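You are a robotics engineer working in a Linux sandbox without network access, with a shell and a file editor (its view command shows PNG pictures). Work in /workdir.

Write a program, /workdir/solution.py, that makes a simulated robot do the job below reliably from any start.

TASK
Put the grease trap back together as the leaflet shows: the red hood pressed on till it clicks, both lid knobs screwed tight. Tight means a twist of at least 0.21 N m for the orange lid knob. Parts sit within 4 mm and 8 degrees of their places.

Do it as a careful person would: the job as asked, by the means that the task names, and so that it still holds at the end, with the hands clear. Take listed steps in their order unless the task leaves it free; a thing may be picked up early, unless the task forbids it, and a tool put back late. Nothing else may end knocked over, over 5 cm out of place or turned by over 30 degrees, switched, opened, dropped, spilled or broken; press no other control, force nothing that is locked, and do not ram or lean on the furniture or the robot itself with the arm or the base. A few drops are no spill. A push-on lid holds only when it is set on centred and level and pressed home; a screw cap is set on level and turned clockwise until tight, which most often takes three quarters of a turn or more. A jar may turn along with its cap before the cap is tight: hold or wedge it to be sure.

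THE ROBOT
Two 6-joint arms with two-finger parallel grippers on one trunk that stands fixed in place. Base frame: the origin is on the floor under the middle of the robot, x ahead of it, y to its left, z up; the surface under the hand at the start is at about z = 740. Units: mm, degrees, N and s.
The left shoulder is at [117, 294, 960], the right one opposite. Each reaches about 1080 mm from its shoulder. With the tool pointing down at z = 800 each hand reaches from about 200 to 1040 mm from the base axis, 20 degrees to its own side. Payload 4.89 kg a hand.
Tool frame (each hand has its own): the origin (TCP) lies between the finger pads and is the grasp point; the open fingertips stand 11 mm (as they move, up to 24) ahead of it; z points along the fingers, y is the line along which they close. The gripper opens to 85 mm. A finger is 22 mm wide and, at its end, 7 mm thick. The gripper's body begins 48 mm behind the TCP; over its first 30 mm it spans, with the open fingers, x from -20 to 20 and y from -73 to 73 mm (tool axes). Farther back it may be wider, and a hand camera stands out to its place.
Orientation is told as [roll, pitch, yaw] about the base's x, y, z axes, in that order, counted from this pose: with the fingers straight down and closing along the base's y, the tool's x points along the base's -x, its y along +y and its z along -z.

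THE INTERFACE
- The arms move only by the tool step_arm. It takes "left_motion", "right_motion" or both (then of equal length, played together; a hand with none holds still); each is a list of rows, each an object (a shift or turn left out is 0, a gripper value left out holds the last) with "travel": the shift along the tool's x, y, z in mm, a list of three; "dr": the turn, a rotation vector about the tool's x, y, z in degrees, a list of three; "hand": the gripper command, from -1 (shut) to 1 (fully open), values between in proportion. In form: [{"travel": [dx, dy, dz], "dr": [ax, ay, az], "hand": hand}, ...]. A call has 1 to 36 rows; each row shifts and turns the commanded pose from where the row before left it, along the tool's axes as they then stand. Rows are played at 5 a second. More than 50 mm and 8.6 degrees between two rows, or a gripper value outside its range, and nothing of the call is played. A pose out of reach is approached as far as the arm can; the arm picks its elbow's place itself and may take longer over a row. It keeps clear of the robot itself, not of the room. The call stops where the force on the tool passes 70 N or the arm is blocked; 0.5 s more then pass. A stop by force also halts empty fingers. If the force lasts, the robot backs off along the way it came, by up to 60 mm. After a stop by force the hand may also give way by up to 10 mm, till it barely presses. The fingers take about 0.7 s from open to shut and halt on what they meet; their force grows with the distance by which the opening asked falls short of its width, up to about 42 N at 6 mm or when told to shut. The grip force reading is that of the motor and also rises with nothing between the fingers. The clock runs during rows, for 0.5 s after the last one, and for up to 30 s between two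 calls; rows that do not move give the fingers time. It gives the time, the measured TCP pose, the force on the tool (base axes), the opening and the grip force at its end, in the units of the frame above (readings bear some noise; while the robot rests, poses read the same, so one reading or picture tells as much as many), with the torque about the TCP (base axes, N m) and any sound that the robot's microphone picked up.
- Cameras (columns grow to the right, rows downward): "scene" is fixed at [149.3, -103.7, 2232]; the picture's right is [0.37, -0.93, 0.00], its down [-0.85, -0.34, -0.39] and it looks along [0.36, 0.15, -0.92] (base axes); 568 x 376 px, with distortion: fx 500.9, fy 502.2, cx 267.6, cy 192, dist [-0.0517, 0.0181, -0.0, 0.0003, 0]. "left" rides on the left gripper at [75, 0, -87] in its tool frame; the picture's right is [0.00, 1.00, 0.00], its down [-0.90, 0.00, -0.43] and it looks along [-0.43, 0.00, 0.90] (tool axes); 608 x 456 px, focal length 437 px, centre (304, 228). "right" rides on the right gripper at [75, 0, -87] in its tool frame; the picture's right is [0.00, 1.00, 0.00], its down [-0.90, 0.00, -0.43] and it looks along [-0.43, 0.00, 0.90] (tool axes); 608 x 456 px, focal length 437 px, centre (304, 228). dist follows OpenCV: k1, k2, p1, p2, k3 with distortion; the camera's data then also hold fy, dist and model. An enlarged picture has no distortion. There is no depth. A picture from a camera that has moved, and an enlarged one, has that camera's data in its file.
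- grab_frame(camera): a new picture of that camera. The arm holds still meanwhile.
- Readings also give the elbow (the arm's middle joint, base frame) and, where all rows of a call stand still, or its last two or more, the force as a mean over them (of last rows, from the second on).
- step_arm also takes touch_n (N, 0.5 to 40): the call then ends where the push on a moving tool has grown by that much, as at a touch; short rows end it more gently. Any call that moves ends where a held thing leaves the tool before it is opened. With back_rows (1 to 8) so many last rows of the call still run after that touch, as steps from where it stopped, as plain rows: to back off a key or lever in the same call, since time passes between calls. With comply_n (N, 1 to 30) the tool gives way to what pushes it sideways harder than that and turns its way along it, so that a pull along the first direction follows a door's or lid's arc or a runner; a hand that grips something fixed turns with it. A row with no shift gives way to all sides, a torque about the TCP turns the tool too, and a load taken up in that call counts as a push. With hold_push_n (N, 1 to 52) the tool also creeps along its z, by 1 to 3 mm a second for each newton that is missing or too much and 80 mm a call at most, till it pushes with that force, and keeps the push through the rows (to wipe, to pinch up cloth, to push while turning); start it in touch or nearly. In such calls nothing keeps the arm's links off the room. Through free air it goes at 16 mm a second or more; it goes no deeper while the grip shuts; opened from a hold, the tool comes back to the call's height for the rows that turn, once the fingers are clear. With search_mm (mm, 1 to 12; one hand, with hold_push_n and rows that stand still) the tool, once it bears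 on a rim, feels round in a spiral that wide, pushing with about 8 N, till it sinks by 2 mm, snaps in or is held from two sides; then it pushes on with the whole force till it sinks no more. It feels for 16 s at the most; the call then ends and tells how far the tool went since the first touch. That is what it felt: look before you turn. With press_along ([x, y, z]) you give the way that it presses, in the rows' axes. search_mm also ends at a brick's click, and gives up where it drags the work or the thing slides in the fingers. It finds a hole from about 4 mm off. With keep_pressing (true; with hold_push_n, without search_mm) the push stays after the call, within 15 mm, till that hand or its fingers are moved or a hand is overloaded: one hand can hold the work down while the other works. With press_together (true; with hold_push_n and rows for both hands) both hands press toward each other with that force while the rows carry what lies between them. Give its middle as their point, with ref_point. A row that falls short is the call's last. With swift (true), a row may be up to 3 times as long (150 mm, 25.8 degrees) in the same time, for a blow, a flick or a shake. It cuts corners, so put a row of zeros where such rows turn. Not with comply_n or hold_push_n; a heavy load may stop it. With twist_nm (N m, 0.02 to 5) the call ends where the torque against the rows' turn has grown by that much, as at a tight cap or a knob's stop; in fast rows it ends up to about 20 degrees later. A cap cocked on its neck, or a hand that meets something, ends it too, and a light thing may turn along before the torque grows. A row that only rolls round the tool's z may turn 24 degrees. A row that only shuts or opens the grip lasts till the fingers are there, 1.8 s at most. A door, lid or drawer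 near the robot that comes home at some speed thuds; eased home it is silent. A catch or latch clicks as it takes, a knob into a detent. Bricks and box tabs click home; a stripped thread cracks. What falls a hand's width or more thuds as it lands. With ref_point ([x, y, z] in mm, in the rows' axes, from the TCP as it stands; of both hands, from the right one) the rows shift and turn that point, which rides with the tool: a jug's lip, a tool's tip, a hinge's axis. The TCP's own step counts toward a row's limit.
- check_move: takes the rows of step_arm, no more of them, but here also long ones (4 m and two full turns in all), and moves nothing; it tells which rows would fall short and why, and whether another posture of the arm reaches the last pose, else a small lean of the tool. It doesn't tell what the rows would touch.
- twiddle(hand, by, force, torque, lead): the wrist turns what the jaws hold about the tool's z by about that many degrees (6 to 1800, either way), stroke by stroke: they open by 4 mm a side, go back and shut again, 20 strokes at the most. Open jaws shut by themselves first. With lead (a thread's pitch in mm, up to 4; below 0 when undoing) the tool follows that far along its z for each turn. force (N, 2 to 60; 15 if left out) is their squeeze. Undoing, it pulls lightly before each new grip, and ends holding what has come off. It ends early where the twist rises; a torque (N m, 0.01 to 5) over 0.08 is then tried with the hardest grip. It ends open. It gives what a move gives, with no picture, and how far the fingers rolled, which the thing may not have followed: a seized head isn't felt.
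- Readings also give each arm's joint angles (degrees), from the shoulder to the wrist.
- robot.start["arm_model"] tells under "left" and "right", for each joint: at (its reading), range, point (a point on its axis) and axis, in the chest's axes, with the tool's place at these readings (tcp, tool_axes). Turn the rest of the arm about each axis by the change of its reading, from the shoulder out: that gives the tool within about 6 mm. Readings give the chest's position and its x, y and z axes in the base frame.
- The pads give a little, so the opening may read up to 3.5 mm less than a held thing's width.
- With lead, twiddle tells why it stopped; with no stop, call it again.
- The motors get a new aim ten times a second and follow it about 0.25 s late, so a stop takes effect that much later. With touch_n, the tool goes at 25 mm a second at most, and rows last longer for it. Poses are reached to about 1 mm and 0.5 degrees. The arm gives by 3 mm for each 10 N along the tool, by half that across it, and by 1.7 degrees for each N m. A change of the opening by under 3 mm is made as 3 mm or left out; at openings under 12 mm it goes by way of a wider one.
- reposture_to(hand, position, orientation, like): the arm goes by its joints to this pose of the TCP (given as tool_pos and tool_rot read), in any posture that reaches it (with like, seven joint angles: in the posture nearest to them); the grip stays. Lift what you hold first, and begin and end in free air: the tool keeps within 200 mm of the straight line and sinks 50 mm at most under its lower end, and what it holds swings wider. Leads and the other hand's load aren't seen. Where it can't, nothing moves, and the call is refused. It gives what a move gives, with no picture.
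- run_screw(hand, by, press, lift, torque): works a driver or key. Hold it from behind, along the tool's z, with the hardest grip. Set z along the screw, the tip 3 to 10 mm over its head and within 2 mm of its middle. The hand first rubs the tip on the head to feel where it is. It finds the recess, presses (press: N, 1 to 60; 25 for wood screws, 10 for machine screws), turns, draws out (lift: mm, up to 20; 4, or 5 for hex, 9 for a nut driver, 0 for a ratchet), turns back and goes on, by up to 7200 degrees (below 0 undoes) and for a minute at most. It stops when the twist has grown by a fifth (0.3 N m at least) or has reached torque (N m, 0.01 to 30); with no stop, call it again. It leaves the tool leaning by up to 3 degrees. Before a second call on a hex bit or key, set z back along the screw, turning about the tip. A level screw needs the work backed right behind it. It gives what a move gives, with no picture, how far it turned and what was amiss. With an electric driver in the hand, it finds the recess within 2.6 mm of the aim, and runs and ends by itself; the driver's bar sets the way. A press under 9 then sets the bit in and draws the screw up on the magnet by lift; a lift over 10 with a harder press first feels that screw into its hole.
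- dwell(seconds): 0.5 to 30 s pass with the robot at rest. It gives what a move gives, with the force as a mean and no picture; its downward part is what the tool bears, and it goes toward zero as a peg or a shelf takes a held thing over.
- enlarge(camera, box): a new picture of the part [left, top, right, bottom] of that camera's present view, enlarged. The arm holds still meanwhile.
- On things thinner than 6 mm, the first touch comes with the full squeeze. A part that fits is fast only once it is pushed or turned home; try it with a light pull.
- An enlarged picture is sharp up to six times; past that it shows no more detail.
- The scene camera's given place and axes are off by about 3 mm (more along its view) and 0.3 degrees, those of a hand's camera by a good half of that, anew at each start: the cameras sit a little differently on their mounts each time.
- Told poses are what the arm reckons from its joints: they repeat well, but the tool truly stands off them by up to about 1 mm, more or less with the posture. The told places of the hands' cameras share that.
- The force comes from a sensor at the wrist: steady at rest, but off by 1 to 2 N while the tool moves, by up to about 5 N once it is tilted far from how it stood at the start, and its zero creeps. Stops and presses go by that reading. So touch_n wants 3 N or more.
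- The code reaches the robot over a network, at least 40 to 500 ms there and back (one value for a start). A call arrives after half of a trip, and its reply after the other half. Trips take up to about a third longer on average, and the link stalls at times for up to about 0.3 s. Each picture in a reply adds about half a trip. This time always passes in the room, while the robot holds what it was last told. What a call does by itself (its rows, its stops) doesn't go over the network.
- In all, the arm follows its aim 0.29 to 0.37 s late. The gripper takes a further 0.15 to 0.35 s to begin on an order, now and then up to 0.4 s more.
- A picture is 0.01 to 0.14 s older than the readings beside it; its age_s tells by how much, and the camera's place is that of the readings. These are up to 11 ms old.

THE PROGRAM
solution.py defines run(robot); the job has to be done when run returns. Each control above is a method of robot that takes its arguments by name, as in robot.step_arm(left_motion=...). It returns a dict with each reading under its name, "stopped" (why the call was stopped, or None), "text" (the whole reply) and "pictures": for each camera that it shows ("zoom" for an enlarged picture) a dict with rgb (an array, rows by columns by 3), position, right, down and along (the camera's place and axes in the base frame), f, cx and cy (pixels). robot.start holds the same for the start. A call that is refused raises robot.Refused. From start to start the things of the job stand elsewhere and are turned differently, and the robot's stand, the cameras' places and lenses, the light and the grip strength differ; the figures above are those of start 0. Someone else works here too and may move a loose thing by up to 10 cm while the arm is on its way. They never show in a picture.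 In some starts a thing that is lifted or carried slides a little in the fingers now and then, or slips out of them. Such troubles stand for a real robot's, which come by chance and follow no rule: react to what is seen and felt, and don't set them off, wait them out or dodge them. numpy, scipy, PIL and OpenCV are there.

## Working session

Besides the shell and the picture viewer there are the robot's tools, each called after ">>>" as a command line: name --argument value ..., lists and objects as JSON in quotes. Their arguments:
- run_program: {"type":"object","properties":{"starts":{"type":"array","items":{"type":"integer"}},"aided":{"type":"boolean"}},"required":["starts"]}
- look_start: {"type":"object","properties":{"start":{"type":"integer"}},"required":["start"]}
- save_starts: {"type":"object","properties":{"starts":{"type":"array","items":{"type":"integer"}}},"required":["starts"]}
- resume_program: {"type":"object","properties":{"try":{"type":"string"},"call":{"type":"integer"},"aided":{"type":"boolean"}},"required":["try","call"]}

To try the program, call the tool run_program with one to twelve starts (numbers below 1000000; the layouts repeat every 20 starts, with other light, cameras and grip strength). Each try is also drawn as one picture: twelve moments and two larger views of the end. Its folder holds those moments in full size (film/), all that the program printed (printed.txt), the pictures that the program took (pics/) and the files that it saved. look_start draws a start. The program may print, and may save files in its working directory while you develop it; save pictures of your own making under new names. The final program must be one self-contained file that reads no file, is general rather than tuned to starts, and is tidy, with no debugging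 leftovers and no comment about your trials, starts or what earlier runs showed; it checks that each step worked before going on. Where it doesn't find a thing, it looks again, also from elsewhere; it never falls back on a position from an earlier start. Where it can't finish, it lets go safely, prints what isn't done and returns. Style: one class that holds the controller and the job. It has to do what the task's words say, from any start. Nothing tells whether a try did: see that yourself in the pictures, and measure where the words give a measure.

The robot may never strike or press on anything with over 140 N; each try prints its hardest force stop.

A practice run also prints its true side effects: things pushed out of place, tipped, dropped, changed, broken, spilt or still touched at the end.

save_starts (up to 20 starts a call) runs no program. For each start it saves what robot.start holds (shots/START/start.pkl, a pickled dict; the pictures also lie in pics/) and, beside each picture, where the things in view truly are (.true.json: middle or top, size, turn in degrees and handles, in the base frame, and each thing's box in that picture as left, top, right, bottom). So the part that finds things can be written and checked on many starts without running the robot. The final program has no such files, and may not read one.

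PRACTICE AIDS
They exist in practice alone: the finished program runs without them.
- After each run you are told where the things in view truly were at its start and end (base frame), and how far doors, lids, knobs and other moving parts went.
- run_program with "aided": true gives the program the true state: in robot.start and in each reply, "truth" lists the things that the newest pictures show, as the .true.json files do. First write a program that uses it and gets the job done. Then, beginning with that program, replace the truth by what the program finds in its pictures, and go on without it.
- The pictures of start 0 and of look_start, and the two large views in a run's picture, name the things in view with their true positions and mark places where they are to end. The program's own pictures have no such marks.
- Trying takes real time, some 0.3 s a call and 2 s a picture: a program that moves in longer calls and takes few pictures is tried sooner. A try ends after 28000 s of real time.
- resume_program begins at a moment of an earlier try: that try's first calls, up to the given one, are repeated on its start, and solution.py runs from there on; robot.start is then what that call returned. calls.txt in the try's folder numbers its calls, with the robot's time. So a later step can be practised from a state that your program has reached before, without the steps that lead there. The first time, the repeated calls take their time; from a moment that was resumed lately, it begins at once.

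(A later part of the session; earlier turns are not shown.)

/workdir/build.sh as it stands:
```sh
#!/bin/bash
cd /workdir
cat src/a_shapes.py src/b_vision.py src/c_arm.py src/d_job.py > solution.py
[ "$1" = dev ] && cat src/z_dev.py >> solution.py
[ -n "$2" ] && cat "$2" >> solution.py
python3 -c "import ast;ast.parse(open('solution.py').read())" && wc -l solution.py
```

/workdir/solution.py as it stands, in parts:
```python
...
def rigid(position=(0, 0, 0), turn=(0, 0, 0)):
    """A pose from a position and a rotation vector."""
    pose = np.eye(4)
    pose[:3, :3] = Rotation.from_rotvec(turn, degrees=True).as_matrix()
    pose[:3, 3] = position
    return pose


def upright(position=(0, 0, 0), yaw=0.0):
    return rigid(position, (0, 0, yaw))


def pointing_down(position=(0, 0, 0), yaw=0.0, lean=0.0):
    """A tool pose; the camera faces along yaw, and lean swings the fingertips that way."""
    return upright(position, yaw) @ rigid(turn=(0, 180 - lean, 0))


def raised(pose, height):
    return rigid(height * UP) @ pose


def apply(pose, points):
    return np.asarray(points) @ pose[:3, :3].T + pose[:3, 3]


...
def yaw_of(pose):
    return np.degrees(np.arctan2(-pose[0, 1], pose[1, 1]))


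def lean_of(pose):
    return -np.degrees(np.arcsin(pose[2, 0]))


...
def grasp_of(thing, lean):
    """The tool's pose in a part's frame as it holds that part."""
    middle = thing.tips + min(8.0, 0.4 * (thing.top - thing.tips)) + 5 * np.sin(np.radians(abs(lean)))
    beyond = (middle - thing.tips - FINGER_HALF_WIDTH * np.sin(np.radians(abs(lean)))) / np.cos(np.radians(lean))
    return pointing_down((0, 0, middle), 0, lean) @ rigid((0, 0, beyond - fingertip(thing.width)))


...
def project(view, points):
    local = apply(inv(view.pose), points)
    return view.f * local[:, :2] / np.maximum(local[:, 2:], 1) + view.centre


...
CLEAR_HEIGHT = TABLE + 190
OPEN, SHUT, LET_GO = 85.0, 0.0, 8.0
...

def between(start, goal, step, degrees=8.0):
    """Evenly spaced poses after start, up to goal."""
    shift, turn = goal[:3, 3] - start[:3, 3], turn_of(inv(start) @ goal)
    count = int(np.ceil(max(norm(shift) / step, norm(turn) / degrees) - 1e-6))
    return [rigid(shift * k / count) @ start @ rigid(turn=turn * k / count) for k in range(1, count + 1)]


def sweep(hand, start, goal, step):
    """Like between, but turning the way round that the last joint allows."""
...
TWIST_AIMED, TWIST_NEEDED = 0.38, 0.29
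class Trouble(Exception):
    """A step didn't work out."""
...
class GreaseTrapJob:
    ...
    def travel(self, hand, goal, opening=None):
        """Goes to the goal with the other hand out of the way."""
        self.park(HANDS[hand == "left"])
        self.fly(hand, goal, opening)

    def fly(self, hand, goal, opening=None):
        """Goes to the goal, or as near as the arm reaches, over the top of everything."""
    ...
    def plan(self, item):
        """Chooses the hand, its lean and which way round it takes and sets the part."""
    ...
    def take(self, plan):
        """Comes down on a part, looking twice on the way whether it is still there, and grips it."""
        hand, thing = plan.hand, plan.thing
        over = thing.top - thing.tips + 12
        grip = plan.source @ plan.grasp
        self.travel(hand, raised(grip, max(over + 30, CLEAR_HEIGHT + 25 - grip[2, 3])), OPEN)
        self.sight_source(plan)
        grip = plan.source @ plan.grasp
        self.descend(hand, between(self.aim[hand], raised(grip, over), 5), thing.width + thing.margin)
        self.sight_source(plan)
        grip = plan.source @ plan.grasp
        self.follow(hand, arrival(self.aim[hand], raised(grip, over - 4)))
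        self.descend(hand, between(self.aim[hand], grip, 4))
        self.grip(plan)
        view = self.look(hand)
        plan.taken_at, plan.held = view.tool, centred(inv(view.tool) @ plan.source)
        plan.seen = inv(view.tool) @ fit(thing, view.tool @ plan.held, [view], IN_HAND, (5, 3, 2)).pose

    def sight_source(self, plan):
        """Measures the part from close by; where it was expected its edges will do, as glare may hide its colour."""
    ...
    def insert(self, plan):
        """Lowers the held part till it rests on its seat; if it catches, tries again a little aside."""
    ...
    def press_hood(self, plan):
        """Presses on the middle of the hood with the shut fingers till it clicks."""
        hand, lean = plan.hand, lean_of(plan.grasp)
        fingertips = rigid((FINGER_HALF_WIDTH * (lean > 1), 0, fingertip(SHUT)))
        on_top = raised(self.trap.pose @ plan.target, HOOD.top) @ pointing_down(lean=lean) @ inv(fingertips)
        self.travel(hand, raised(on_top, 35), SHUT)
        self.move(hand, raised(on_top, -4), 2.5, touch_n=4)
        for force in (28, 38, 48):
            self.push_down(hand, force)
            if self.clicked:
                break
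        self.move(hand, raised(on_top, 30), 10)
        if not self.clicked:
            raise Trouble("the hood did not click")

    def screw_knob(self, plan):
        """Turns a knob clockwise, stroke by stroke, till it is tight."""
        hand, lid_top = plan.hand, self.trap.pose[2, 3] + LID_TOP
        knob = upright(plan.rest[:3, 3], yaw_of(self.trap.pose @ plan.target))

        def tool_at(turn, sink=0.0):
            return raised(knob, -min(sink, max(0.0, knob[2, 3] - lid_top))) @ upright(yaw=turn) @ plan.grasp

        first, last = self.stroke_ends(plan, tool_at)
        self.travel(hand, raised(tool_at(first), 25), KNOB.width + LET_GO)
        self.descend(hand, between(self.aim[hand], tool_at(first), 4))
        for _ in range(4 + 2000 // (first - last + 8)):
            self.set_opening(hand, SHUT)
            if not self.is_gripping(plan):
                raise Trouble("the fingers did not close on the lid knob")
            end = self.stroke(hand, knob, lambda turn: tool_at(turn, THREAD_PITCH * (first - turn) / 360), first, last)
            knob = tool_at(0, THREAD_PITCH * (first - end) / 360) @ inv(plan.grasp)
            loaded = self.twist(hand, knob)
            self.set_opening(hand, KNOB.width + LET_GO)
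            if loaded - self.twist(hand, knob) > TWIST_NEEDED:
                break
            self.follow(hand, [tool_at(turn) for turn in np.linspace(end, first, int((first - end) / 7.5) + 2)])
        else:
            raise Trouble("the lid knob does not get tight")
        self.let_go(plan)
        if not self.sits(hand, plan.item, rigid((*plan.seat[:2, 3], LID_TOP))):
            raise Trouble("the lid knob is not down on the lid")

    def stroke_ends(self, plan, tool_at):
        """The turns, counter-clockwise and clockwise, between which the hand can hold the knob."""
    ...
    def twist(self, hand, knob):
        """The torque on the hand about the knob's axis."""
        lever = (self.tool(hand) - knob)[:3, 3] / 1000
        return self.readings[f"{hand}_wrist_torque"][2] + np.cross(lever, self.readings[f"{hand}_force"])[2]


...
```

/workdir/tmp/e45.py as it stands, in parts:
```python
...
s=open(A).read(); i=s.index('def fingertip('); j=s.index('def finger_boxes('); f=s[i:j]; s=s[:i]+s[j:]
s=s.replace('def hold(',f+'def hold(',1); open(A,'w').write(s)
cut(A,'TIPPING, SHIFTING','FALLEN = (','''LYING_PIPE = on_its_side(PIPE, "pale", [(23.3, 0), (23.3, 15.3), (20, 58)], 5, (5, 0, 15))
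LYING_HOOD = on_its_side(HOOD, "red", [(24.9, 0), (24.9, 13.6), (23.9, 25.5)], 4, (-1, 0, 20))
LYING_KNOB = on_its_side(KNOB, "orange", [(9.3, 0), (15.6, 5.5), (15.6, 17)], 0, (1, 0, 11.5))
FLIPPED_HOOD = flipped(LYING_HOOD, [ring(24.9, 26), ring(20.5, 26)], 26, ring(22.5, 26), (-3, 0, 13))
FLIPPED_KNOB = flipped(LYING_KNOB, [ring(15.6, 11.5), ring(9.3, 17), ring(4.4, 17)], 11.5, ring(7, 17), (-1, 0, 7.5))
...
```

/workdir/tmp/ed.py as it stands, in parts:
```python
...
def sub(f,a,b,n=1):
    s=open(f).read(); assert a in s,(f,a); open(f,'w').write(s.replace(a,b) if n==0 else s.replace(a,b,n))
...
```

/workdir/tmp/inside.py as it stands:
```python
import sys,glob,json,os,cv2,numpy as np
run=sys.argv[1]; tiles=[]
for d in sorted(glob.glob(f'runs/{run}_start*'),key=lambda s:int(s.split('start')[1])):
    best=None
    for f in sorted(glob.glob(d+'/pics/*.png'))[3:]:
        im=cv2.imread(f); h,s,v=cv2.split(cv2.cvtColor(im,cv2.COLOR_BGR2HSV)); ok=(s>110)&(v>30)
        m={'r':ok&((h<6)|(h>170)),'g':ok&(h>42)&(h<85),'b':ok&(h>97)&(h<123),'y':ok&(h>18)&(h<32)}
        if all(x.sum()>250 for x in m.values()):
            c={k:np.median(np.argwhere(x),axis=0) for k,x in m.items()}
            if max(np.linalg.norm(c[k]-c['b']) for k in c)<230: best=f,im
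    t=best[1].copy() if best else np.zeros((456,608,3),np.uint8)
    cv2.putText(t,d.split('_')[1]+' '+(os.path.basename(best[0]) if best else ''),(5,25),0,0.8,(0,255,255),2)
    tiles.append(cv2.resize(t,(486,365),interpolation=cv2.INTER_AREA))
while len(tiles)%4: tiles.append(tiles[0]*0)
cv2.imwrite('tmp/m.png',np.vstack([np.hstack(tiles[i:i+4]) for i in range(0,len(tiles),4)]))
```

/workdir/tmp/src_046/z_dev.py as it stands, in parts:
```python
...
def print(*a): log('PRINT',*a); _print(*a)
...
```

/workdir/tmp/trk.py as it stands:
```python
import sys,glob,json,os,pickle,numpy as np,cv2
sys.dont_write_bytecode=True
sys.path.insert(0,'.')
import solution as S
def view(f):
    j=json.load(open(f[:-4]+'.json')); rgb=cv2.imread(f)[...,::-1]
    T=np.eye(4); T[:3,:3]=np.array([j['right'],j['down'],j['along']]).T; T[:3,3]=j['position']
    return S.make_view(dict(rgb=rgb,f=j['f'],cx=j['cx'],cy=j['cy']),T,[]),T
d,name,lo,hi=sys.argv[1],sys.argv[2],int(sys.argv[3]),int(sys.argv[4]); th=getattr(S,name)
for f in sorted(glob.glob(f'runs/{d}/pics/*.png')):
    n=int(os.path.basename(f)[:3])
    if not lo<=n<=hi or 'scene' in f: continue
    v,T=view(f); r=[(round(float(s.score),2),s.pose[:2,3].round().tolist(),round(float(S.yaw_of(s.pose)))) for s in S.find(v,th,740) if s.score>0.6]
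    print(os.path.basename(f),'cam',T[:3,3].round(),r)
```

View /workdir/tmp/m.png

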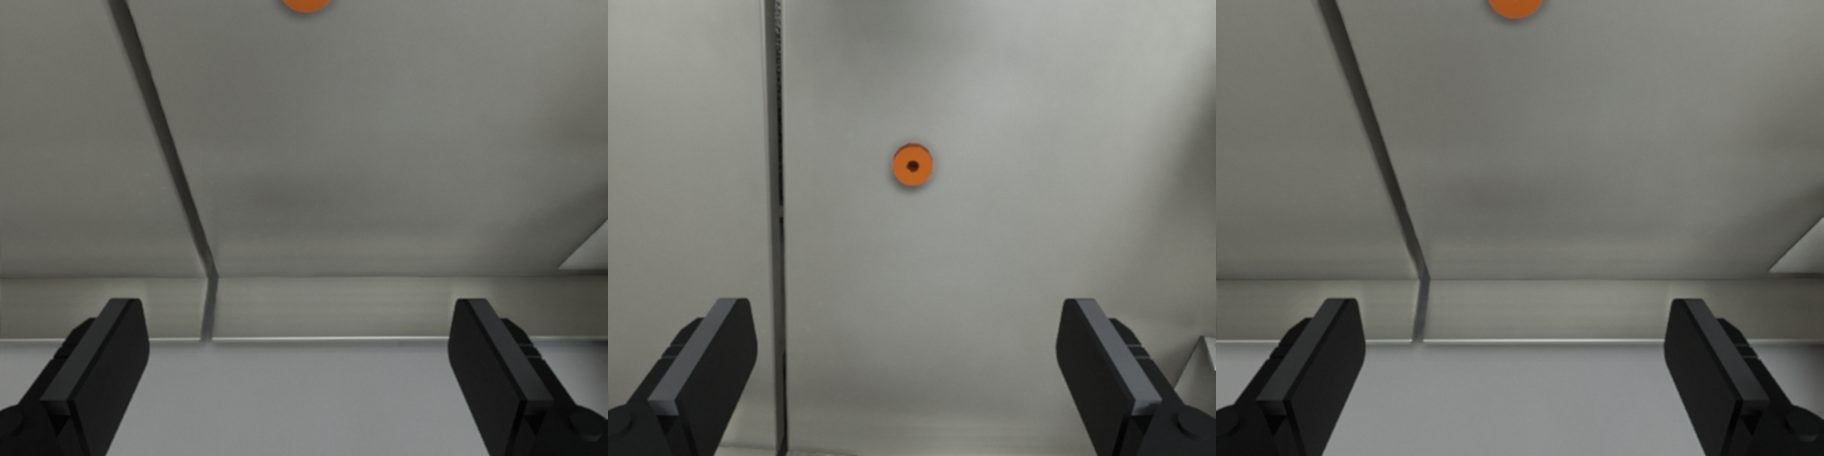

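```bash
cd /workdir && grep -H "^PLAN" runs/04[36]_start*/log.txt runs/023_start*/log.txt | awk '{for(i=1;i<=NF;i++) if($i=="lean") l=$(i+1); if(l>=18) print}' | sed 's/runs\///; s/\/log.txt:PLAN//' ; echo; grep -h "^PLAN" runs/04[36]_start*/log.txt | awk '{for(i=1;i<=NF;i++) if($i=="lean") print $(i+1)}' | sort -n | uniq -c; cat tmp/ed.py; cat tmp/sum.sh; cat tmp/r.sh
```

```text
043_start50 basket left lean 30 cost 17.5 yaws 79 -6
043_start56 lid knob right lean 18 cost 8.1 yaws -10 42
046_start61 lid knob right lean 24 cost 9.5 yaws 0 26
046_start62 blue baffle left lean 18 cost 12.6 yaws -26 -96
046_start62 lid knob right lean 30 cost 12.1 yaws 0 24
046_start62 lid knob right lean 30 cost 11.0 yaws 0 24
046_start65 lid knob right lean 18 cost 8.2 yaws -10 24
046_start70 basket left lean 30 cost 17.4 yaws 79 -5
046_start70 basket left lean 30 cost 16.5 yaws 75 -5
023_start30 basket left lean 30 cost 18.4 yaws 79 -6
023_start41 lid knob right lean 24 cost 9.5 yaws 0 26
023_start42 blue baffle left lean 18 cost 13.1 yaws -26 -96
023_start42 lid knob right lean 30 cost 12.0 yaws 0 24
023_start42 lid knob right lean 30 cost 11.0 yaws 0 24

    182 0
     14 6
      5 12
      3 18
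      1 24
      5 30
A,B,C,D,Z=['/workdir/src/'+x for x in('a_shapes.py','b_vision.py','c_arm.py','d_job.py','z_dev.py')]
def sub(f,a,b,n=1):
    s=open(f).read(); assert a in s,(f,a); open(f,'w').write(s.replace(a,b) if n==0 else s.replace(a,b,n))
def cut(f,a,b,new):
    s=open(f).read(); i=s.index(a); j=s.index(b,i+1) if b else len(s); open(f,'w').write(s[:i]+new+s[j:])
#!/bin/bash
for d in runs/$1_start*; do echo "== $d $(tail -1 $d/calls.txt | cut -c1-30)"; grep -E "^(FELL|PUSH|PRINT|RETRY|SPIRAL|SEARCH)|slid -?[1-9]|looks [23]|heard" $d/log.txt | grep -v "hold_push_n': 28.*snap" | cut -c1-${2:-150} | head -${3:-25}; done
#!/bin/bash
for n in "$@"; do r=$(ls -d runs/${n}_*); echo == $r; grep -v "view\|^   #" $r/log.txt | cut -c1-170 | head -${L:-24}; grep stopped $r/log.txt | cut -c1-130 | head; done
```

```bash
cd /workdir && python3 - <<'EOF'
import cv2,numpy as np,glob
fs=['runs/047_start82/pics/%s.png'%n for n in ('263_right','269_right','272_right','277_right','170_left','177_left')]
ims=[cv2.imread(f) for f in fs]
cv2.imwrite('tmp/m.png',np.vstack([np.hstack(ims[:3]),np.hstack(ims[3:])]))
EOF
```

```text
(no output)
```

View /workdir/tmp/m.png

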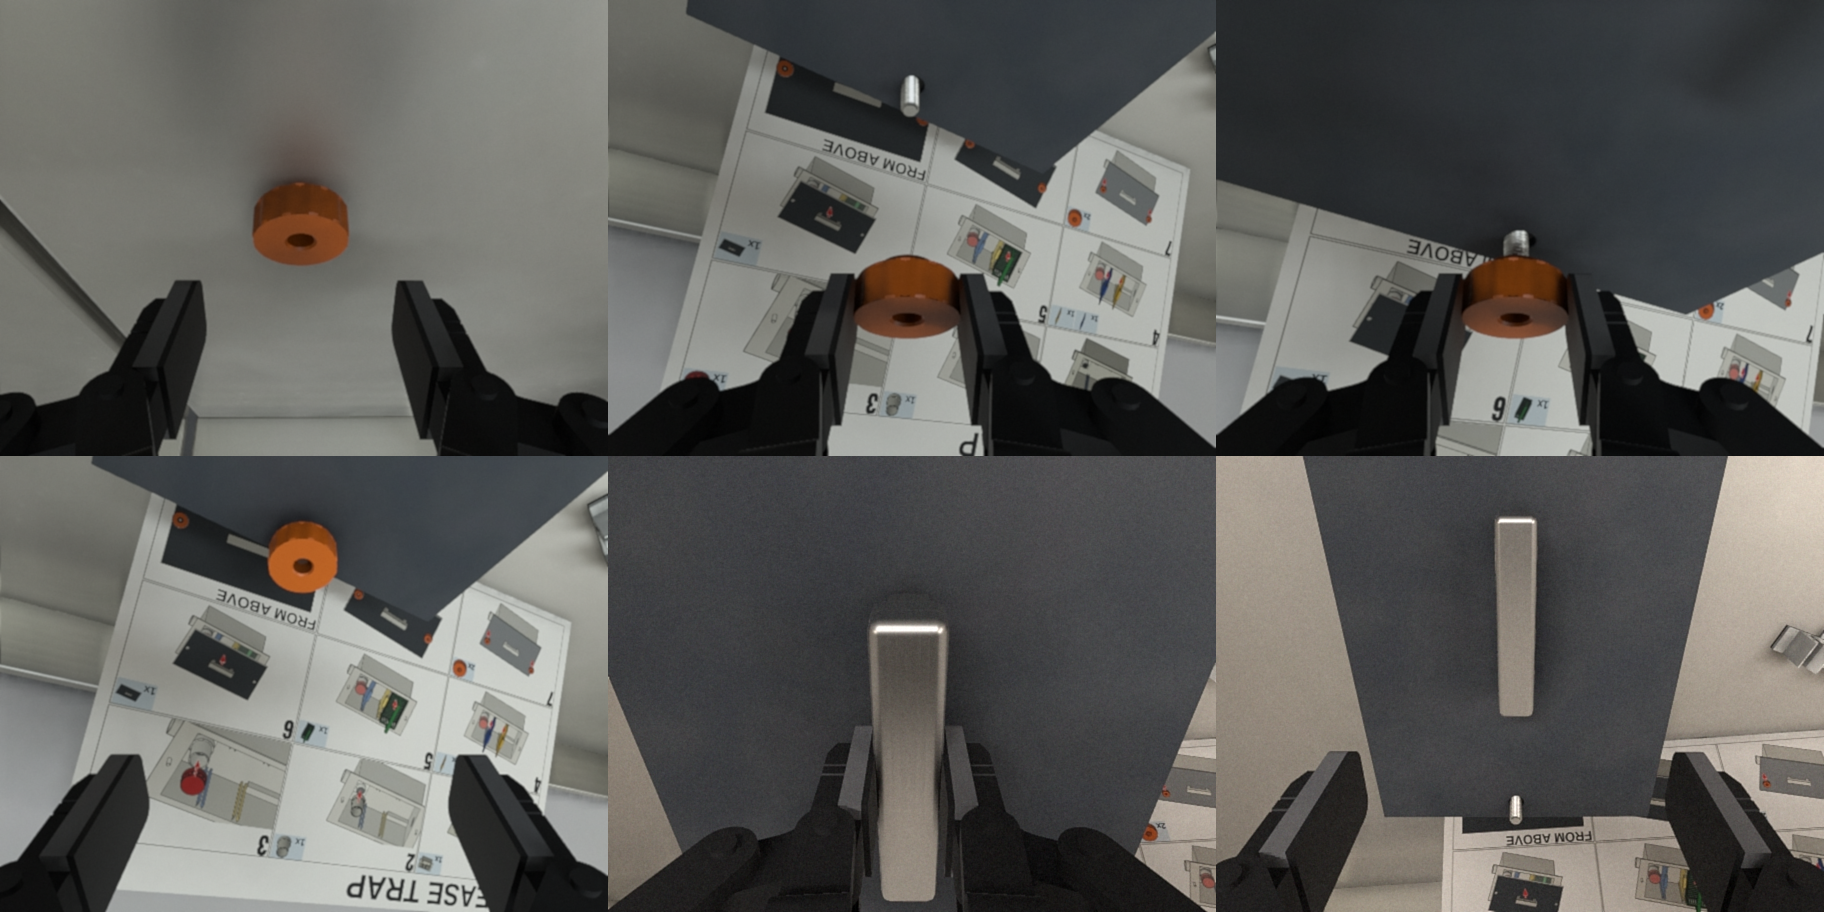

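```bash
cd /workdir && python3 - <<'EOF'
import sys; sys.dont_write_bytecode=True; sys.path.insert(0,'tmp')
from ed import *
sub(C,'''def between(start, goal, step, degrees=8.0):''','''def drawn_back(pose):
    """A leaning tool pose, drawn back so that what lies far below it stays in the camera's view."""
    return rigid(apply(upright(yaw=yaw_of(pose)), (-3 * max(0.0, lean_of(pose) - 12), 0, 0))) @ pose


def between(start, goal, step, degrees=8.0):''')
sub(D,'''        self.travel(hand, raised(grip, max(over + 30, CLEAR_HEIGHT + 25 - grip[2, 3])), OPEN)
        self.sight_source(plan)
        grip = plan.source @ plan.grasp
''','''        high = raised(grip, max(over + 30, CLEAR_HEIGHT + 25 - grip[2, 3]))
        self.travel(hand, drawn_back(high), OPEN)
        self.sight_source(plan)
        grip = plan.source @ plan.grasp
        self.fly(hand, high)
''')
sub(D,'''            if loaded - self.twist(hand, knob) > TWIST_NEEDED:
                break
''','''            twist = loaded - self.twist(hand, knob)
            if twist > TWIST_NEEDED:
                break
''')
sub(D,'''            raise Trouble("the lid knob is not down on the lid")
''','''            raise Trouble("the lid knob is not down on the lid")
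        print(f"A lid knob is tight at {twist:.2f} N m.")
''')
sub(D,'''            raise Trouble("the hood did not click")
''','''            raise Trouble("the hood did not click")
        print("The hood has clicked on.")
''')
EOF
./build.sh && python3 -B - <<'EOF'
import numpy as np, solution as S
for th in (S.KNOB,S.HOOD,S.PIPE,S.BAFFLE,S.BASKET,S.LID):
  out=[]
  for lean in range(0,31,6):
    src=S.upright((800,-300,740+th.foot),37); grip=src@S.grasp_of(th,lean); over=th.top-th.tips+12
    high=S.raised(grip,max(over+30,S.CLEAR_HEIGHT+25-grip[2,3]))
    r=[]
    for t in (high,S.drawn_back(high)):
        v=S.SimpleNamespace(pose=t@S.CAMERA,f=437,centre=np.array([304,228]))
        r.append(int(S.project(v,S.apply(src,[(0,0,th.top)]))[0,1]))
    out.append(tuple(r))
  print(th.name,'picture row of its top (before, after) by lean:',out)
h=S.pointing_down((800,-300,955),37,30)
print(len(S.sweep('right',h,h,42)),len(S.between(h,h,30)))
EOF
awk 'length>120' solution.py | wc -l; diff <(cat tmp/src_046/[a-d]_*.py) solution.py
```

```text
1296 solution.py
lid knob picture row of its top (before, after) by lean: [(144, 144), (116, 116), (87, 87), (56, 85), (23, 81), (-11, 75)]
hood picture row of its top (before, after) by lean: [(148, 148), (120, 120), (90, 90), (59, 89), (27, 86), (-8, 80)]
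standpipe picture row of its top (before, after) by lean: [(163, 163), (138, 138), (112, 112), (85, 116), (58, 118), (28, 117)]
blue baffle picture row of its top (before, after) by lean: [(215, 215), (201, 201), (186, 186), (172, 206), (158, 219), (143, 224)]
basket picture row of its top (before, after) by lean: [(191, 191), (172, 172), (152, 152), (133, 166), (113, 175), (93, 178)]
lid picture row of its top (before, after) by lean: [(153, 153), (126, 126), (99, 99), (70, 100), (39, 99), (7, 95)]
0 0
0
604a605,609
> def drawn_back(pose):
>     """A leaning tool pose, drawn back so that what lies far below it stays in the camera's view."""
>     return rigid(apply(upright(yaw=yaw_of(pose)), (-3 * max(0.0, lean_of(pose) - 12), 0, 0))) @ pose
> 
> 
1026c1031,1032
<         self.travel(hand, raised(grip, max(over + 30, CLEAR_HEIGHT + 25 - grip[2, 3])), OPEN)
---
>         high = raised(grip, max(over + 30, CLEAR_HEIGHT + 25 - grip[2, 3]))
>         self.travel(hand, drawn_back(high), OPEN)
1028a1035
>         self.fly(hand, high)
1224a1232
>         print("The hood has clicked on.")
1245c1253,1254
<             if loaded - self.twist(hand, knob) > TWIST_NEEDED:
---
>             twist = loaded - self.twist(hand, knob)
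>             if twist > TWIST_NEEDED:
1252a1262
>         print(f"A lid knob is tight at {twist:.2f} N m.")
```

```bash
cd /workdir && cp -r src tmp/src_048 && md5sum solution.py
```

```text
17d8ad70850804d0df13f0ab20e0378f  solution.py
```

>>> run_program --starts '[83,84,85,86,87,88,89,90,91,92]' --aided false

```text
start 83: the program ran to its end; ended at 779 s after 284 calls; force stops 0; side effects: none; picture: runs/048_start83/film.png
truly, at the start (base frame, mm): steel grease trap middle [656.0, 6.0, 817.0], turned -93.0 degrees; yellow weir plate middle [667.0, 327.0, 800.0], turned -96.0 degrees; blue baffle middle [662.0, 278.0, 809.0], turned -96.0 degrees; green strainer basket middle [819.0, 398.0, 792.0], turned -169.0 degrees; white standpipe middle [493.0, 232.0, 769.0], turned -81.0 degrees; grey trap lid middle [623.0, -279.0, 759.0], turned 3.0 degrees; red pipe hood middle [564.0, 443.0, 753.0], turned -17.0 degrees; orange lid knob middle [464.0, 134.0, 748.0], turned -139.0 degrees; orange lid knob middle [526.0, -441.0, 748.0], turned -107.0 degrees; baffle stand middle [664.0, 302.0, 756.0], turned -96.0 degrees; blue stacking post middle [620.0, 630.0, 775.0], turned -90.0 degrees; blue stacking post middle [690.0, 630.0, 775.0], turned -90.0 degrees; red clip middle [550.0, 625.0, 752.0], turned -90.0 degrees; yellow divider middle [615.0, 696.0, 776.0], turned 0.0 degrees; yellow divider middle [615.0, 732.0, 776.0], turned 0.0 degrees
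truly, at the end (base frame, mm): steel grease trap middle [656.0, 5.0, 817.0], turned -93.0 degrees; yellow weir plate middle [657.0, 39.0, 798.0], turned -93.0 degrees; blue baffle middle [653.0, -41.0, 807.0], turned -93.0 degrees; green strainer basket middle [660.0, 88.0, 814.0], turned 87.0 degrees; white standpipe middle [651.0, -85.0, 813.0], turned -169.0 degrees; grey trap lid middle [656.0, 5.0, 894.0], turned 87.0 degrees; red pipe hood middle [651.0, -85.0, 845.0], turned -130.0 degrees; orange lid knob middle [648.0, -142.0, 887.0], turned 168.0 degrees; orange lid knob middle [664.0, 152.0, 887.0], turned -77.0 degrees; yellow divider middle [615.0, 696.0, 776.0], turned 0.0 degrees; blue stacking post middle [620.0, 630.0, 775.0], turned -90.0 degrees; divider stand middle [615.0, 750.0, 753.0], turned -90.0 degrees
The hood has clicked on.
Trouble: the basket is not where it was.
A lid knob is tight at 0.45 N m.
A lid knob is tight at 0.41 N m.
The grease trap is back together.

start 84: the program ran to its end; ended at 807 s after 323 calls; force stops 0; side effects: none; picture: runs/048_start84/film.png
truly, at the start (base frame, mm): steel grease trap middle [538.0, -3.0, 817.0], turned 25.0 degrees; yellow weir plate middle [656.0, 276.0, 800.0], turned -86.0 degrees; blue baffle middle [660.0, 227.0, 809.0], turned -86.0 degrees; green strainer basket middle [739.0, 391.0, 792.0], turned 98.0 degrees; white standpipe middle [515.0, 260.0, 769.0], turned 116.0 degrees; grey trap lid middle [592.0, -301.0, 759.0], turned 13.0 degrees; red pipe hood middle [434.0, 345.0, 753.0], turned 19.0 degrees; orange lid knob middle [421.0, 420.0, 748.0], turned 6.0 degrees; orange lid knob middle [515.0, -478.0, 748.0], turned 150.0 degrees; blue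 stacking post middle [640.0, 630.0, 775.0], turned -90.0 degrees; baffle stand middle [658.0, 251.0, 756.0], turned -86.0 degrees; blue stacking post middle [570.0, 630.0, 775.0], turned -90.0 degrees; red clip middle [500.0, 625.0, 752.0], turned -90.0 degrees; yellow divider middle [565.0, 696.0, 776.0], turned 0.0 degrees; yellow divider middle [565.0, 732.0, 776.0], turned 0.0 degrees
truly, at the end (base frame, mm): steel grease trap middle [538.0, -3.0, 817.0], turned 25.0 degrees; grey trap lid middle [539.0, -3.0, 894.0], turned 24.0 degrees; orange lid knob middle [404.0, -65.0, 887.0], turned -95.0 degrees; orange lid knob middle [672.0, 58.0, 887.0], turned 168.0 degrees; yellow divider middle [565.0, 732.0, 776.0], turned 0.0 degrees; yellow divider middle [565.0, 696.0, 776.0], turned 0.0 degrees; yellow divider middle [565.0, 768.0, 776.0], turned 0.0 degrees; red clip middle [500.0, 625.0, 752.0], turned -90.0 degrees; blue stacking post middle [570.0, 630.0, 775.0], turned -90.0 degrees; divider stand middle [565.0, 750.0, 753.0], turned -90.0 degrees; blue stacking post middle [640.0, 630.0, 775.0], turned -90.0 degrees; white roller middle [605.0, -835.0, 750.0], turned -90.0 degrees; white roller middle [595.0, -890.0, 750.0], turned -90.0 degrees
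The hood has clicked on.
Trouble: the basket left the fingers.
Trouble: the basket is not where it was.
The basket has to be turned upright.
A lid knob is tight at 0.60 N m.
A lid knob is tight at 0.41 N m.
The grease trap is back together.

start 85: the program ran to its end; ended at 887 s after 374 calls; force stops 0; side effects: none; picture: runs/048_start85/film.png
truly, at the start (base frame, mm): steel grease trap middle [754.0, 91.0, 817.0], turned -16.0 degrees; yellow weir plate middle [805.0, 376.0, 800.0], turned -78.0 degrees; blue baffle middle [815.0, 327.0, 809.0], turned -78.0 degrees; green strainer basket middle [696.0, 527.0, 792.0], turned 1.0 degrees; white standpipe middle [519.0, -5.0, 769.0], turned 164.0 degrees; grey trap lid middle [795.0, -233.0, 759.0], turned 4.0 degrees; red pipe hood middle [594.0, 463.0, 753.0], turned 176.0 degrees; orange lid knob middle [637.0, 297.0, 748.0], turned -153.0 degrees; orange lid knob middle [767.0, -382.0, 748.0], turned 38.0 degrees; baffle stand middle [810.0, 352.0, 756.0], turned -78.0 degrees
truly, at the end (base frame, mm): steel grease trap middle [754.0, 91.0, 817.0], turned -16.0 degrees; grey trap lid middle [754.0, 91.0, 894.0], turned -17.0 degrees; orange lid knob middle [613.0, 132.0, 887.0], turned -138.0 degrees
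The hood has clicked on.
Trouble: the basket is not where it was.
A lid knob is tight at 0.55 N m.
A lid knob is tight at 0.48 N m.
The grease trap is back together.

start 86: the program ran to its end; ended at 903 s after 370 calls; force stops 0; side effects: none; picture: runs/048_start86/film.png
truly, at the start (base frame, mm): steel grease trap middle [753.0, -11.0, 817.0], turned -23.0 degrees; yellow weir plate middle [849.0, 272.0, 800.0], turned -91.0 degrees; blue baffle middle [848.0, 222.0, 809.0], turned -91.0 degrees; green strainer basket middle [952.0, 364.0, 792.0], turned -102.0 degrees; white standpipe middle [679.0, 189.0, 769.0], turned 114.0 degrees; grey trap lid middle [762.0, -360.0, 759.0], turned 9.0 degrees; red pipe hood middle [660.0, 358.0, 753.0], turned -20.0 degrees; orange lid knob middle [746.0, 370.0, 748.0], turned 114.0 degrees; orange lid knob middle [828.0, -519.0, 748.0], turned 24.0 degrees; baffle stand middle [848.0, 247.0, 756.0], turned -91.0 degrees; blue stacking post middle [770.0, 580.0, 775.0], turned -90.0 degrees; red clip middle [700.0, 575.0, 752.0], turned -90.0 degrees
truly, at the end (base frame, mm): steel grease trap middle [753.0, -11.0, 817.0], turned -23.0 degrees; grey trap lid middle [754.0, -11.0, 894.0], turned -23.0 degrees; orange lid knob middle [889.0, -67.0, 887.0], turned 43.0 degrees; orange lid knob middle [618.0, 46.0, 887.0], turned 36.0 degrees
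The hood has clicked on.
Trouble: the lid knob is not where it was.
A lid knob is tight at 0.40 N m.
A lid knob is tight at 0.39 N m.
The grease trap is back together.

start 87: the program ran to its end; ended at 773 s after 266 calls; force stops 0; side effects: none; picture: runs/048_start87/film.png
truly, at the start (base frame, mm): steel grease trap middle [694.0, 157.0, 817.0], turned -82.0 degrees; yellow weir plate middle [789.0, 446.0, 800.0], turned -69.0 degrees; blue baffle middle [807.0, 400.0, 809.0], turned -69.0 degrees; green strainer basket middle [792.0, 611.0, 792.0], turned -5.0 degrees; white standpipe middle [620.0, 590.0, 769.0], turned 32.0 degrees; grey trap lid middle [672.0, -170.0, 759.0], turned -8.0 degrees; red pipe hood middle [584.0, 420.0, 753.0], turned -134.0 degrees; orange lid knob middle [622.0, 508.0, 748.0], turned 60.0 degrees; orange lid knob middle [577.0, -334.0, 748.0], turned 16.0 degrees; red clip middle [600.0, 775.0, 752.0], turned -90.0 degrees; blue stacking post middle [670.0, 780.0, 775.0], turned -90.0 degrees; baffle stand middle [798.0, 423.0, 756.0], turned -69.0 degrees; blue stacking post middle [740.0, 780.0, 775.0], turned -90.0 degrees
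truly, at the end (base frame, mm): steel grease trap middle [694.0, 157.0, 817.0], turned -82.0 degrees; grey trap lid middle [693.0, 158.0, 894.0], turned -82.0 degrees; orange lid knob middle [715.0, 12.0, 887.0], turned -11.0 degrees; orange lid knob middle [673.0, 303.0, 887.0], turned 37.0 degrees; red clip middle [600.0, 775.0, 752.0], turned -90.0 degrees; blue stacking post middle [670.0, 780.0, 775.0], turned -90.0 degrees; yellow divider middle [665.0, 846.0, 776.0], turned 0.0 degrees
The hood has clicked on.
A lid knob is tight at 0.48 N m.
A lid knob is tight at 0.44 N m.
The grease trap is back together.

start 88: the program ran to its end; ended at 857 s after 327 calls; force stops 0; side effects: none; picture: runs/048_start88/film.png
truly, at the start (base frame, mm): steel grease trap middle [633.0, 105.0, 817.0], turned -7.0 degrees; yellow weir plate middle [723.0, 378.0, 800.0], turned -93.0 degrees; blue baffle middle [721.0, 328.0, 809.0], turned -93.0 degrees; green strainer basket middle [697.0, 469.0, 792.0], turned -87.0 degrees; white standpipe middle [556.0, 468.0, 769.0], turned 68.0 degrees; grey trap lid middle [653.0, -161.0, 759.0], turned -8.0 degrees; red pipe hood middle [612.0, 575.0, 753.0], turned -34.0 degrees; orange lid knob middle [465.0, 575.0, 748.0], turned 128.0 degrees; orange lid knob middle [621.0, -338.0, 748.0], turned -178.0 degrees; blue stacking post middle [620.0, 730.0, 775.0], turned -90.0 degrees; red clip middle [550.0, 725.0, 752.0], turned -90.0 degrees; blue stacking post middle [690.0, 730.0, 775.0], turned -90.0 degrees; yellow divider middle [615.0, 796.0, 776.0], turned 0.0 degrees; baffle stand middle [722.0, 353.0, 756.0], turned -93.0 degrees; yellow divider middle [615.0, 832.0, 776.0], turned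 0.0 degrees
truly, at the end (base frame, mm): steel grease trap middle [632.0, 105.0, 817.0], turned -8.0 degrees; grey trap lid middle [632.0, 104.0, 894.0], turned -7.0 degrees; orange lid knob middle [778.0, 86.0, 887.0], turned 41.0 degrees; orange lid knob middle [487.0, 124.0, 887.0], turned 176.0 degrees; red clip middle [550.0, 725.0, 752.0], turned -90.0 degrees; blue stacking post middle [620.0, 730.0, 775.0], turned -90.0 degrees; yellow divider middle [615.0, 796.0, 776.0], turned 0.0 degrees; yellow divider middle [615.0, 832.0, 776.0], turned 0.0 degrees; yellow divider middle [615.0, 868.0, 776.0], turned 0.0 degrees; white roller middle [655.0, -735.0, 750.0], turned -90.0 degrees; white roller middle [645.0, -790.0, 750.0], turned -90.0 degrees; blue stacking post middle [690.0, 730.0, 775.0], turned -90.0 degrees; divider stand middle [615.0, 850.0, 753.0], turned -90.0 degrees
The hood has clicked on.
A lid knob is tight at 0.45 N m.
Trouble: the lid knob is not where it was.
A lid knob is tight at 0.38 N m.
The grease trap is back together.

start 89: the program ran to its end; ended at 719 s after 285 calls; force stops 0; side effects: none; picture: runs/048_start89/film.png
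truly, at the start (base frame, mm): steel grease trap middle [726.0, 45.0, 817.0], turned -89.0 degrees; yellow weir plate middle [616.0, 313.0, 800.0], turned -104.0 degrees; blue baffle middle [603.0, 265.0, 809.0], turned -104.0 degrees; green strainer basket middle [704.0, 465.0, 792.0], turned -161.0 degrees; white standpipe middle [511.0, 437.0, 769.0], turned 132.0 degrees; grey trap lid middle [825.0, -299.0, 759.0], turned -179.0 degrees; red pipe hood middle [544.0, 5.0, 753.0], turned -119.0 degrees; orange lid knob middle [542.0, 519.0, 748.0], turned 137.0 degrees; orange lid knob middle [570.0, -299.0, 748.0], turned -99.0 degrees; baffle stand middle [609.0, 289.0, 756.0], turned -104.0 degrees
truly, at the end (base frame, mm): steel grease trap middle [726.0, 44.0, 817.0], turned -89.0 degrees; grey trap lid middle [727.0, 44.0, 894.0], turned -89.0 degrees; orange lid knob middle [724.0, 191.0, 887.0], turned 68.0 degrees; red clip middle [600.0, 675.0, 752.0], turned -90.0 degrees; yellow divider middle [665.0, 746.0, 776.0], turned 0.0 degrees; blue stacking post middle [670.0, 680.0, 775.0], turned -90.0 degrees
The hood has clicked on.
A lid knob is tight at 0.45 N m.
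A lid knob is tight at 0.45 N m.
The grease trap is back together.

start 90: the program ran to its end; ended at 698 s after 283 calls; force stops 0; side effects: none; picture: runs/048_start90/film.png
truly, at the start (base frame, mm): steel grease trap middle [750.0, 19.0, 817.0], turned -96.0 degrees; yellow weir plate middle [697.0, 326.0, 800.0], turned -64.0 degrees; blue baffle middle [718.0, 281.0, 809.0], turned -64.0 degrees; green strainer basket middle [968.0, 464.0, 792.0], turned -11.0 degrees; white standpipe middle [598.0, -82.0, 769.0], turned -180.0 degrees; grey trap lid middle [778.0, -320.0, 759.0], turned 11.0 degrees; red pipe hood middle [866.0, 349.0, 753.0], turned 78.0 degrees; orange lid knob middle [653.0, 422.0, 748.0], turned 93.0 degrees; orange lid knob middle [638.0, -486.0, 748.0], turned 77.0 degrees; baffle stand middle [708.0, 303.0, 756.0], turned -64.0 degrees
truly, at the end (base frame, mm): steel grease trap middle [750.0, 19.0, 817.0], turned -96.0 degrees; grey trap lid middle [751.0, 18.0, 894.0], turned 84.0 degrees; orange lid knob middle [765.0, 165.0, 887.0], turned 48.0 degrees; orange lid knob middle [736.0, -127.0, 887.0], turned 81.0 degrees
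The hood has clicked on.
A lid knob is tight at 0.42 N m.
A lid knob is tight at 0.45 N m.
The grease trap is back together.

start 91: the program ran to its end; ended at 899 s after 332 calls; force stops 0; side effects: none; picture: runs/048_start91/film.png
truly, at the start (base frame, mm): steel grease trap middle [615.0, -26.0, 817.0], turned 81.0 degrees; yellow weir plate middle [710.0, 248.0, 800.0], turned -88.0 degrees; blue baffle middle [712.0, 198.0, 809.0], turned -88.0 degrees; green strainer basket middle [638.0, 413.0, 792.0], turned -22.0 degrees; white standpipe middle [487.0, 402.0, 769.0], turned 21.0 degrees; grey trap lid middle [558.0, -369.0, 759.0], turned 0.0 degrees; red pipe hood middle [397.0, 421.0, 753.0], turned -137.0 degrees; orange lid knob middle [530.0, 254.0, 748.0], turned -48.0 degrees; orange lid knob middle [671.0, -531.0, 748.0], turned 132.0 degrees; baffle stand middle [711.0, 223.0, 756.0], turned -88.0 degrees; blue stacking post middle [570.0, 580.0, 775.0], turned -90.0 degrees; blue stacking post middle [640.0, 580.0, 775.0], turned -90.0 degrees; red clip middle [500.0, 575.0, 752.0], turned -90.0 degrees; leaflet middle [931.0, -104.0, 873.0], turned -89.0 degrees
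truly, at the end (base frame, mm): steel grease trap middle [615.0, -26.0, 817.0], turned 81.0 degrees; grey trap lid middle [614.0, -27.0, 894.0], turned 80.0 degrees; orange lid knob middle [591.0, -172.0, 887.0], turned -117.0 degrees; orange lid knob middle [639.0, 119.0, 887.0], turned -83.0 degrees; yellow divider middle [565.0, 718.0, 776.0], turned 0.0 degrees; yellow divider middle [565.0, 682.0, 776.0], turned 0.0 degrees; yellow divider middle [565.0, 646.0, 776.0], turned 0.0 degrees; red clip middle [500.0, 575.0, 752.0], turned -90.0 degrees; divider stand middle [565.0, 700.0, 753.0], turned -90.0 degrees; blue stacking post middle [570.0, 580.0, 775.0], turned -90.0 degrees; blue stacking post middle [640.0, 580.0, 775.0], turned -90.0 degrees
Trouble: the standpipe is not where it was.
The hood has clicked on.
A lid knob is tight at 0.39 N m.
Trouble: the lid knob left the fingers.
Trouble: the lid knob is not where it was.
The lid knob has to be turned upright.
The lid knob has to be turned upright.
A lid knob is tight at 0.42 N m.
The grease trap is back together.

start 92: the program ran to its end; ended at 730 s after 292 calls; force stops 0; side effects: none; picture: runs/048_start92/film.png
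truly, at the start (base frame, mm): steel grease trap middle [576.0, 11.0, 817.0], turned -31.0 degrees; yellow weir plate middle [622.0, 275.0, 800.0], turned -96.0 degrees; blue baffle middle [616.0, 225.0, 809.0], turned -96.0 degrees; green strainer basket middle [631.0, 438.0, 792.0], turned -41.0 degrees; white standpipe middle [394.0, 230.0, 769.0], turned 139.0 degrees; grey trap lid middle [571.0, -307.0, 759.0], turned 175.0 degrees; red pipe hood middle [403.0, 352.0, 753.0], turned 15.0 degrees; orange lid knob middle [473.0, 425.0, 748.0], turned -141.0 degrees; orange lid knob middle [619.0, -484.0, 748.0], turned -112.0 degrees; baffle stand middle [619.0, 250.0, 756.0], turned -96.0 degrees
truly, at the end (base frame, mm): steel grease trap middle [577.0, 11.0, 817.0], turned -31.0 degrees; grey trap lid middle [578.0, 10.0, 894.0], turned 148.0 degrees; orange lid knob middle [451.0, 87.0, 887.0], turned 155.0 degrees; orange lid knob middle [703.0, -66.0, 887.0], turned -102.0 degrees; yellow divider middle [565.0, 732.0, 776.0], turned 0.0 degrees; yellow divider middle [565.0, 696.0, 776.0], turned 0.0 degrees; yellow divider middle [565.0, 768.0, 776.0], turned 0.0 degrees; red clip middle [500.0, 625.0, 752.0], turned -90.0 degrees; blue stacking post middle [570.0, 630.0, 775.0], turned -90.0 degrees; divider stand middle [565.0, 750.0, 753.0], turned -90.0 degrees; blue stacking post middle [640.0, 630.0, 775.0], turned -90.0 degrees; white roller middle [605.0, -835.0, 750.0], turned -90.0 degrees; white roller middle [595.0, -890.0, 750.0], turned -90.0 degrees
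The hood has clicked on.
Trouble: the basket left the fingers.
Trouble: the basket is not where it was.
A lid knob is tight at 0.44 N m.
A lid knob is tight at 0.42 N m.
The grease trap is back together.
```

```bash
cd /workdir && python3 tmp/inside.py 048 && python3 - <<'EOF'
import cv2,numpy as np,glob
m=cv2.imread('tmp/m.png')
for k,s in enumerate((85,89)):
    f=sorted(glob.glob(f'runs/048_start{s}/pics/*.png'))[-1]; t=cv2.imread(f); cv2.putText(t,f'start{s} last picture',(5,25),0,0.8,(0,255,255),2)
    m[730:,486*(2+k):486*(3+k)]=cv2.resize(t,(486,365),interpolation=cv2.INTER_AREA)
cv2.imwrite('tmp/m.png',m)
EOF
echo 83; python3 tmp/trk.py 048_start83 BASKET 120 175 | grep -v '\[\]$'; echo 85; python3 tmp/trk.py 048_start85 BASKET 120 175 | grep -v '\[\]$'; echo 86; python3 tmp/trk.py 048_start86 KNOB 160 300 | grep -v '\[\]$'; echo 88; python3 tmp/trk.py 048_start88 KNOB 200 300 | grep -v '\[\]$'; echo 91; python3 tmp/trk.py 048_start91 PIPE 55 80 | grep -v '\[\]$'
```

```text
83
142_left.png cam [ 804.  471. 1040.] [(0.71, [818.0, 397.0], 101)]
150_left.png cam [ 816.  409. 1155.] [(0.7, [867.0, 485.0], 101)]
152_left.png cam [ 882.  410. 1041.] [(0.68, [868.0, 485.0], 101)]
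85
159_left.png cam [ 694.  455. 1041.] [(0.68, [695.0, 530.0], 91), (0.63, [696.0, 455.0], 91), (0.61, [696.0, 480.0], 91), (0.61, [696.0, 501.0], 91)]
165_left.png cam [ 653.  532. 1156.] [(0.7, [756.0, 523.0], 91)]
167_left.png cam [ 712.  443. 1157.] [(0.77, [756.0, 521.0], 91)]
169_left.png cam [ 759.  446. 1042.] [(0.72, [757.0, 521.0], 91), (0.63, [757.0, 468.0], 91), (0.62, [757.0, 492.0], 91)]
172_left.png cam [759. 446. 967.] [(0.61, [757.0, 517.0], 91)]
86
162_left.png cam [ 641.  -61. 1089.] [(0.88, [747.0, 369.0], 0)]
168_right.png cam [ 748.   63. 1218.] [(0.92, [831.0, -522.0], 0)]
170_right.png cam [ 691.  -49. 1218.] [(0.92, [745.0, 374.0], 0)]
172_right.png cam [ 818.  -54. 1218.] [(0.93, [745.0, 370.0], 0)]
174_right.png cam [ 690.  -50. 1218.] [(0.93, [745.0, 374.0], 0)]
177_right.png cam [ 689. -371. 1042.] [(0.99, [830.0, -519.0], 0)]
195_right.png cam [ 761. -491. 1043.] [(0.98, [829.0, -518.0], 0)]
201_right.png cam [ 725. -506. 1083.] [(0.99, [874.0, -477.0], 0)]
203_right.png cam [ 811. -546. 1083.] [(0.94, [872.0, -478.0], 0)]
205_right.png cam [ 799. -466. 1043.] [(0.96, [873.0, -478.0], 0)]
209_right.png cam [ 799. -466.  881.] [(0.94, [873.0, -478.0], 0)]
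213_right.png cam [ 799. -466.  856.] [(0.72, [873.0, -478.0], 0)]
271_left.png cam [ 626.  348. 1014.] [(1.0, [747.0, 370.0], 0)]
275_left.png cam [644. 352. 854.] [(0.95, [747.0, 370.0], 0)]
279_left.png cam [644. 351. 829.] [(0.83, [747.0, 369.0], 0)]
88
202_left.png cam [408. 525. 854.] [(0.87, [466.0, 574.0], 0)]
267_right.png cam [ 609.  175. 1217.] [(0.87, [619.0, -337.0], 0)]
273_right.png cam [ 545. -327. 1043.] [(0.95, [618.0, -339.0], 0)]
277_right.png cam [ 549. -327.  881.] [(1.0, [643.0, -248.0], 0)]
279_right.png cam [ 543. -277. 1083.] [(1.0, [642.0, -250.0], 0)]
281_right.png cam [ 570. -248. 1043.] [(0.99, [642.0, -249.0], 0)]
284_right.png cam [ 570. -248.  880.] [(0.96, [643.0, -249.0], 0)]
288_right.png cam [ 570. -248.  855.] [(0.85, [643.0, -249.0], 0)]
91
059_left.png cam [ 434.  385. 1105.] [(0.97, [538.0, 376.0], 0)]
062_left.png cam [ 465.  362. 1041.] [(0.94, [538.0, 375.0], 0)]
066_left.png cam [466. 362. 919.] [(0.94, [538.0, 375.0], 0)]
071_left.png cam [466. 362. 882.] [(0.61, [539.0, 375.0], 0)]
```

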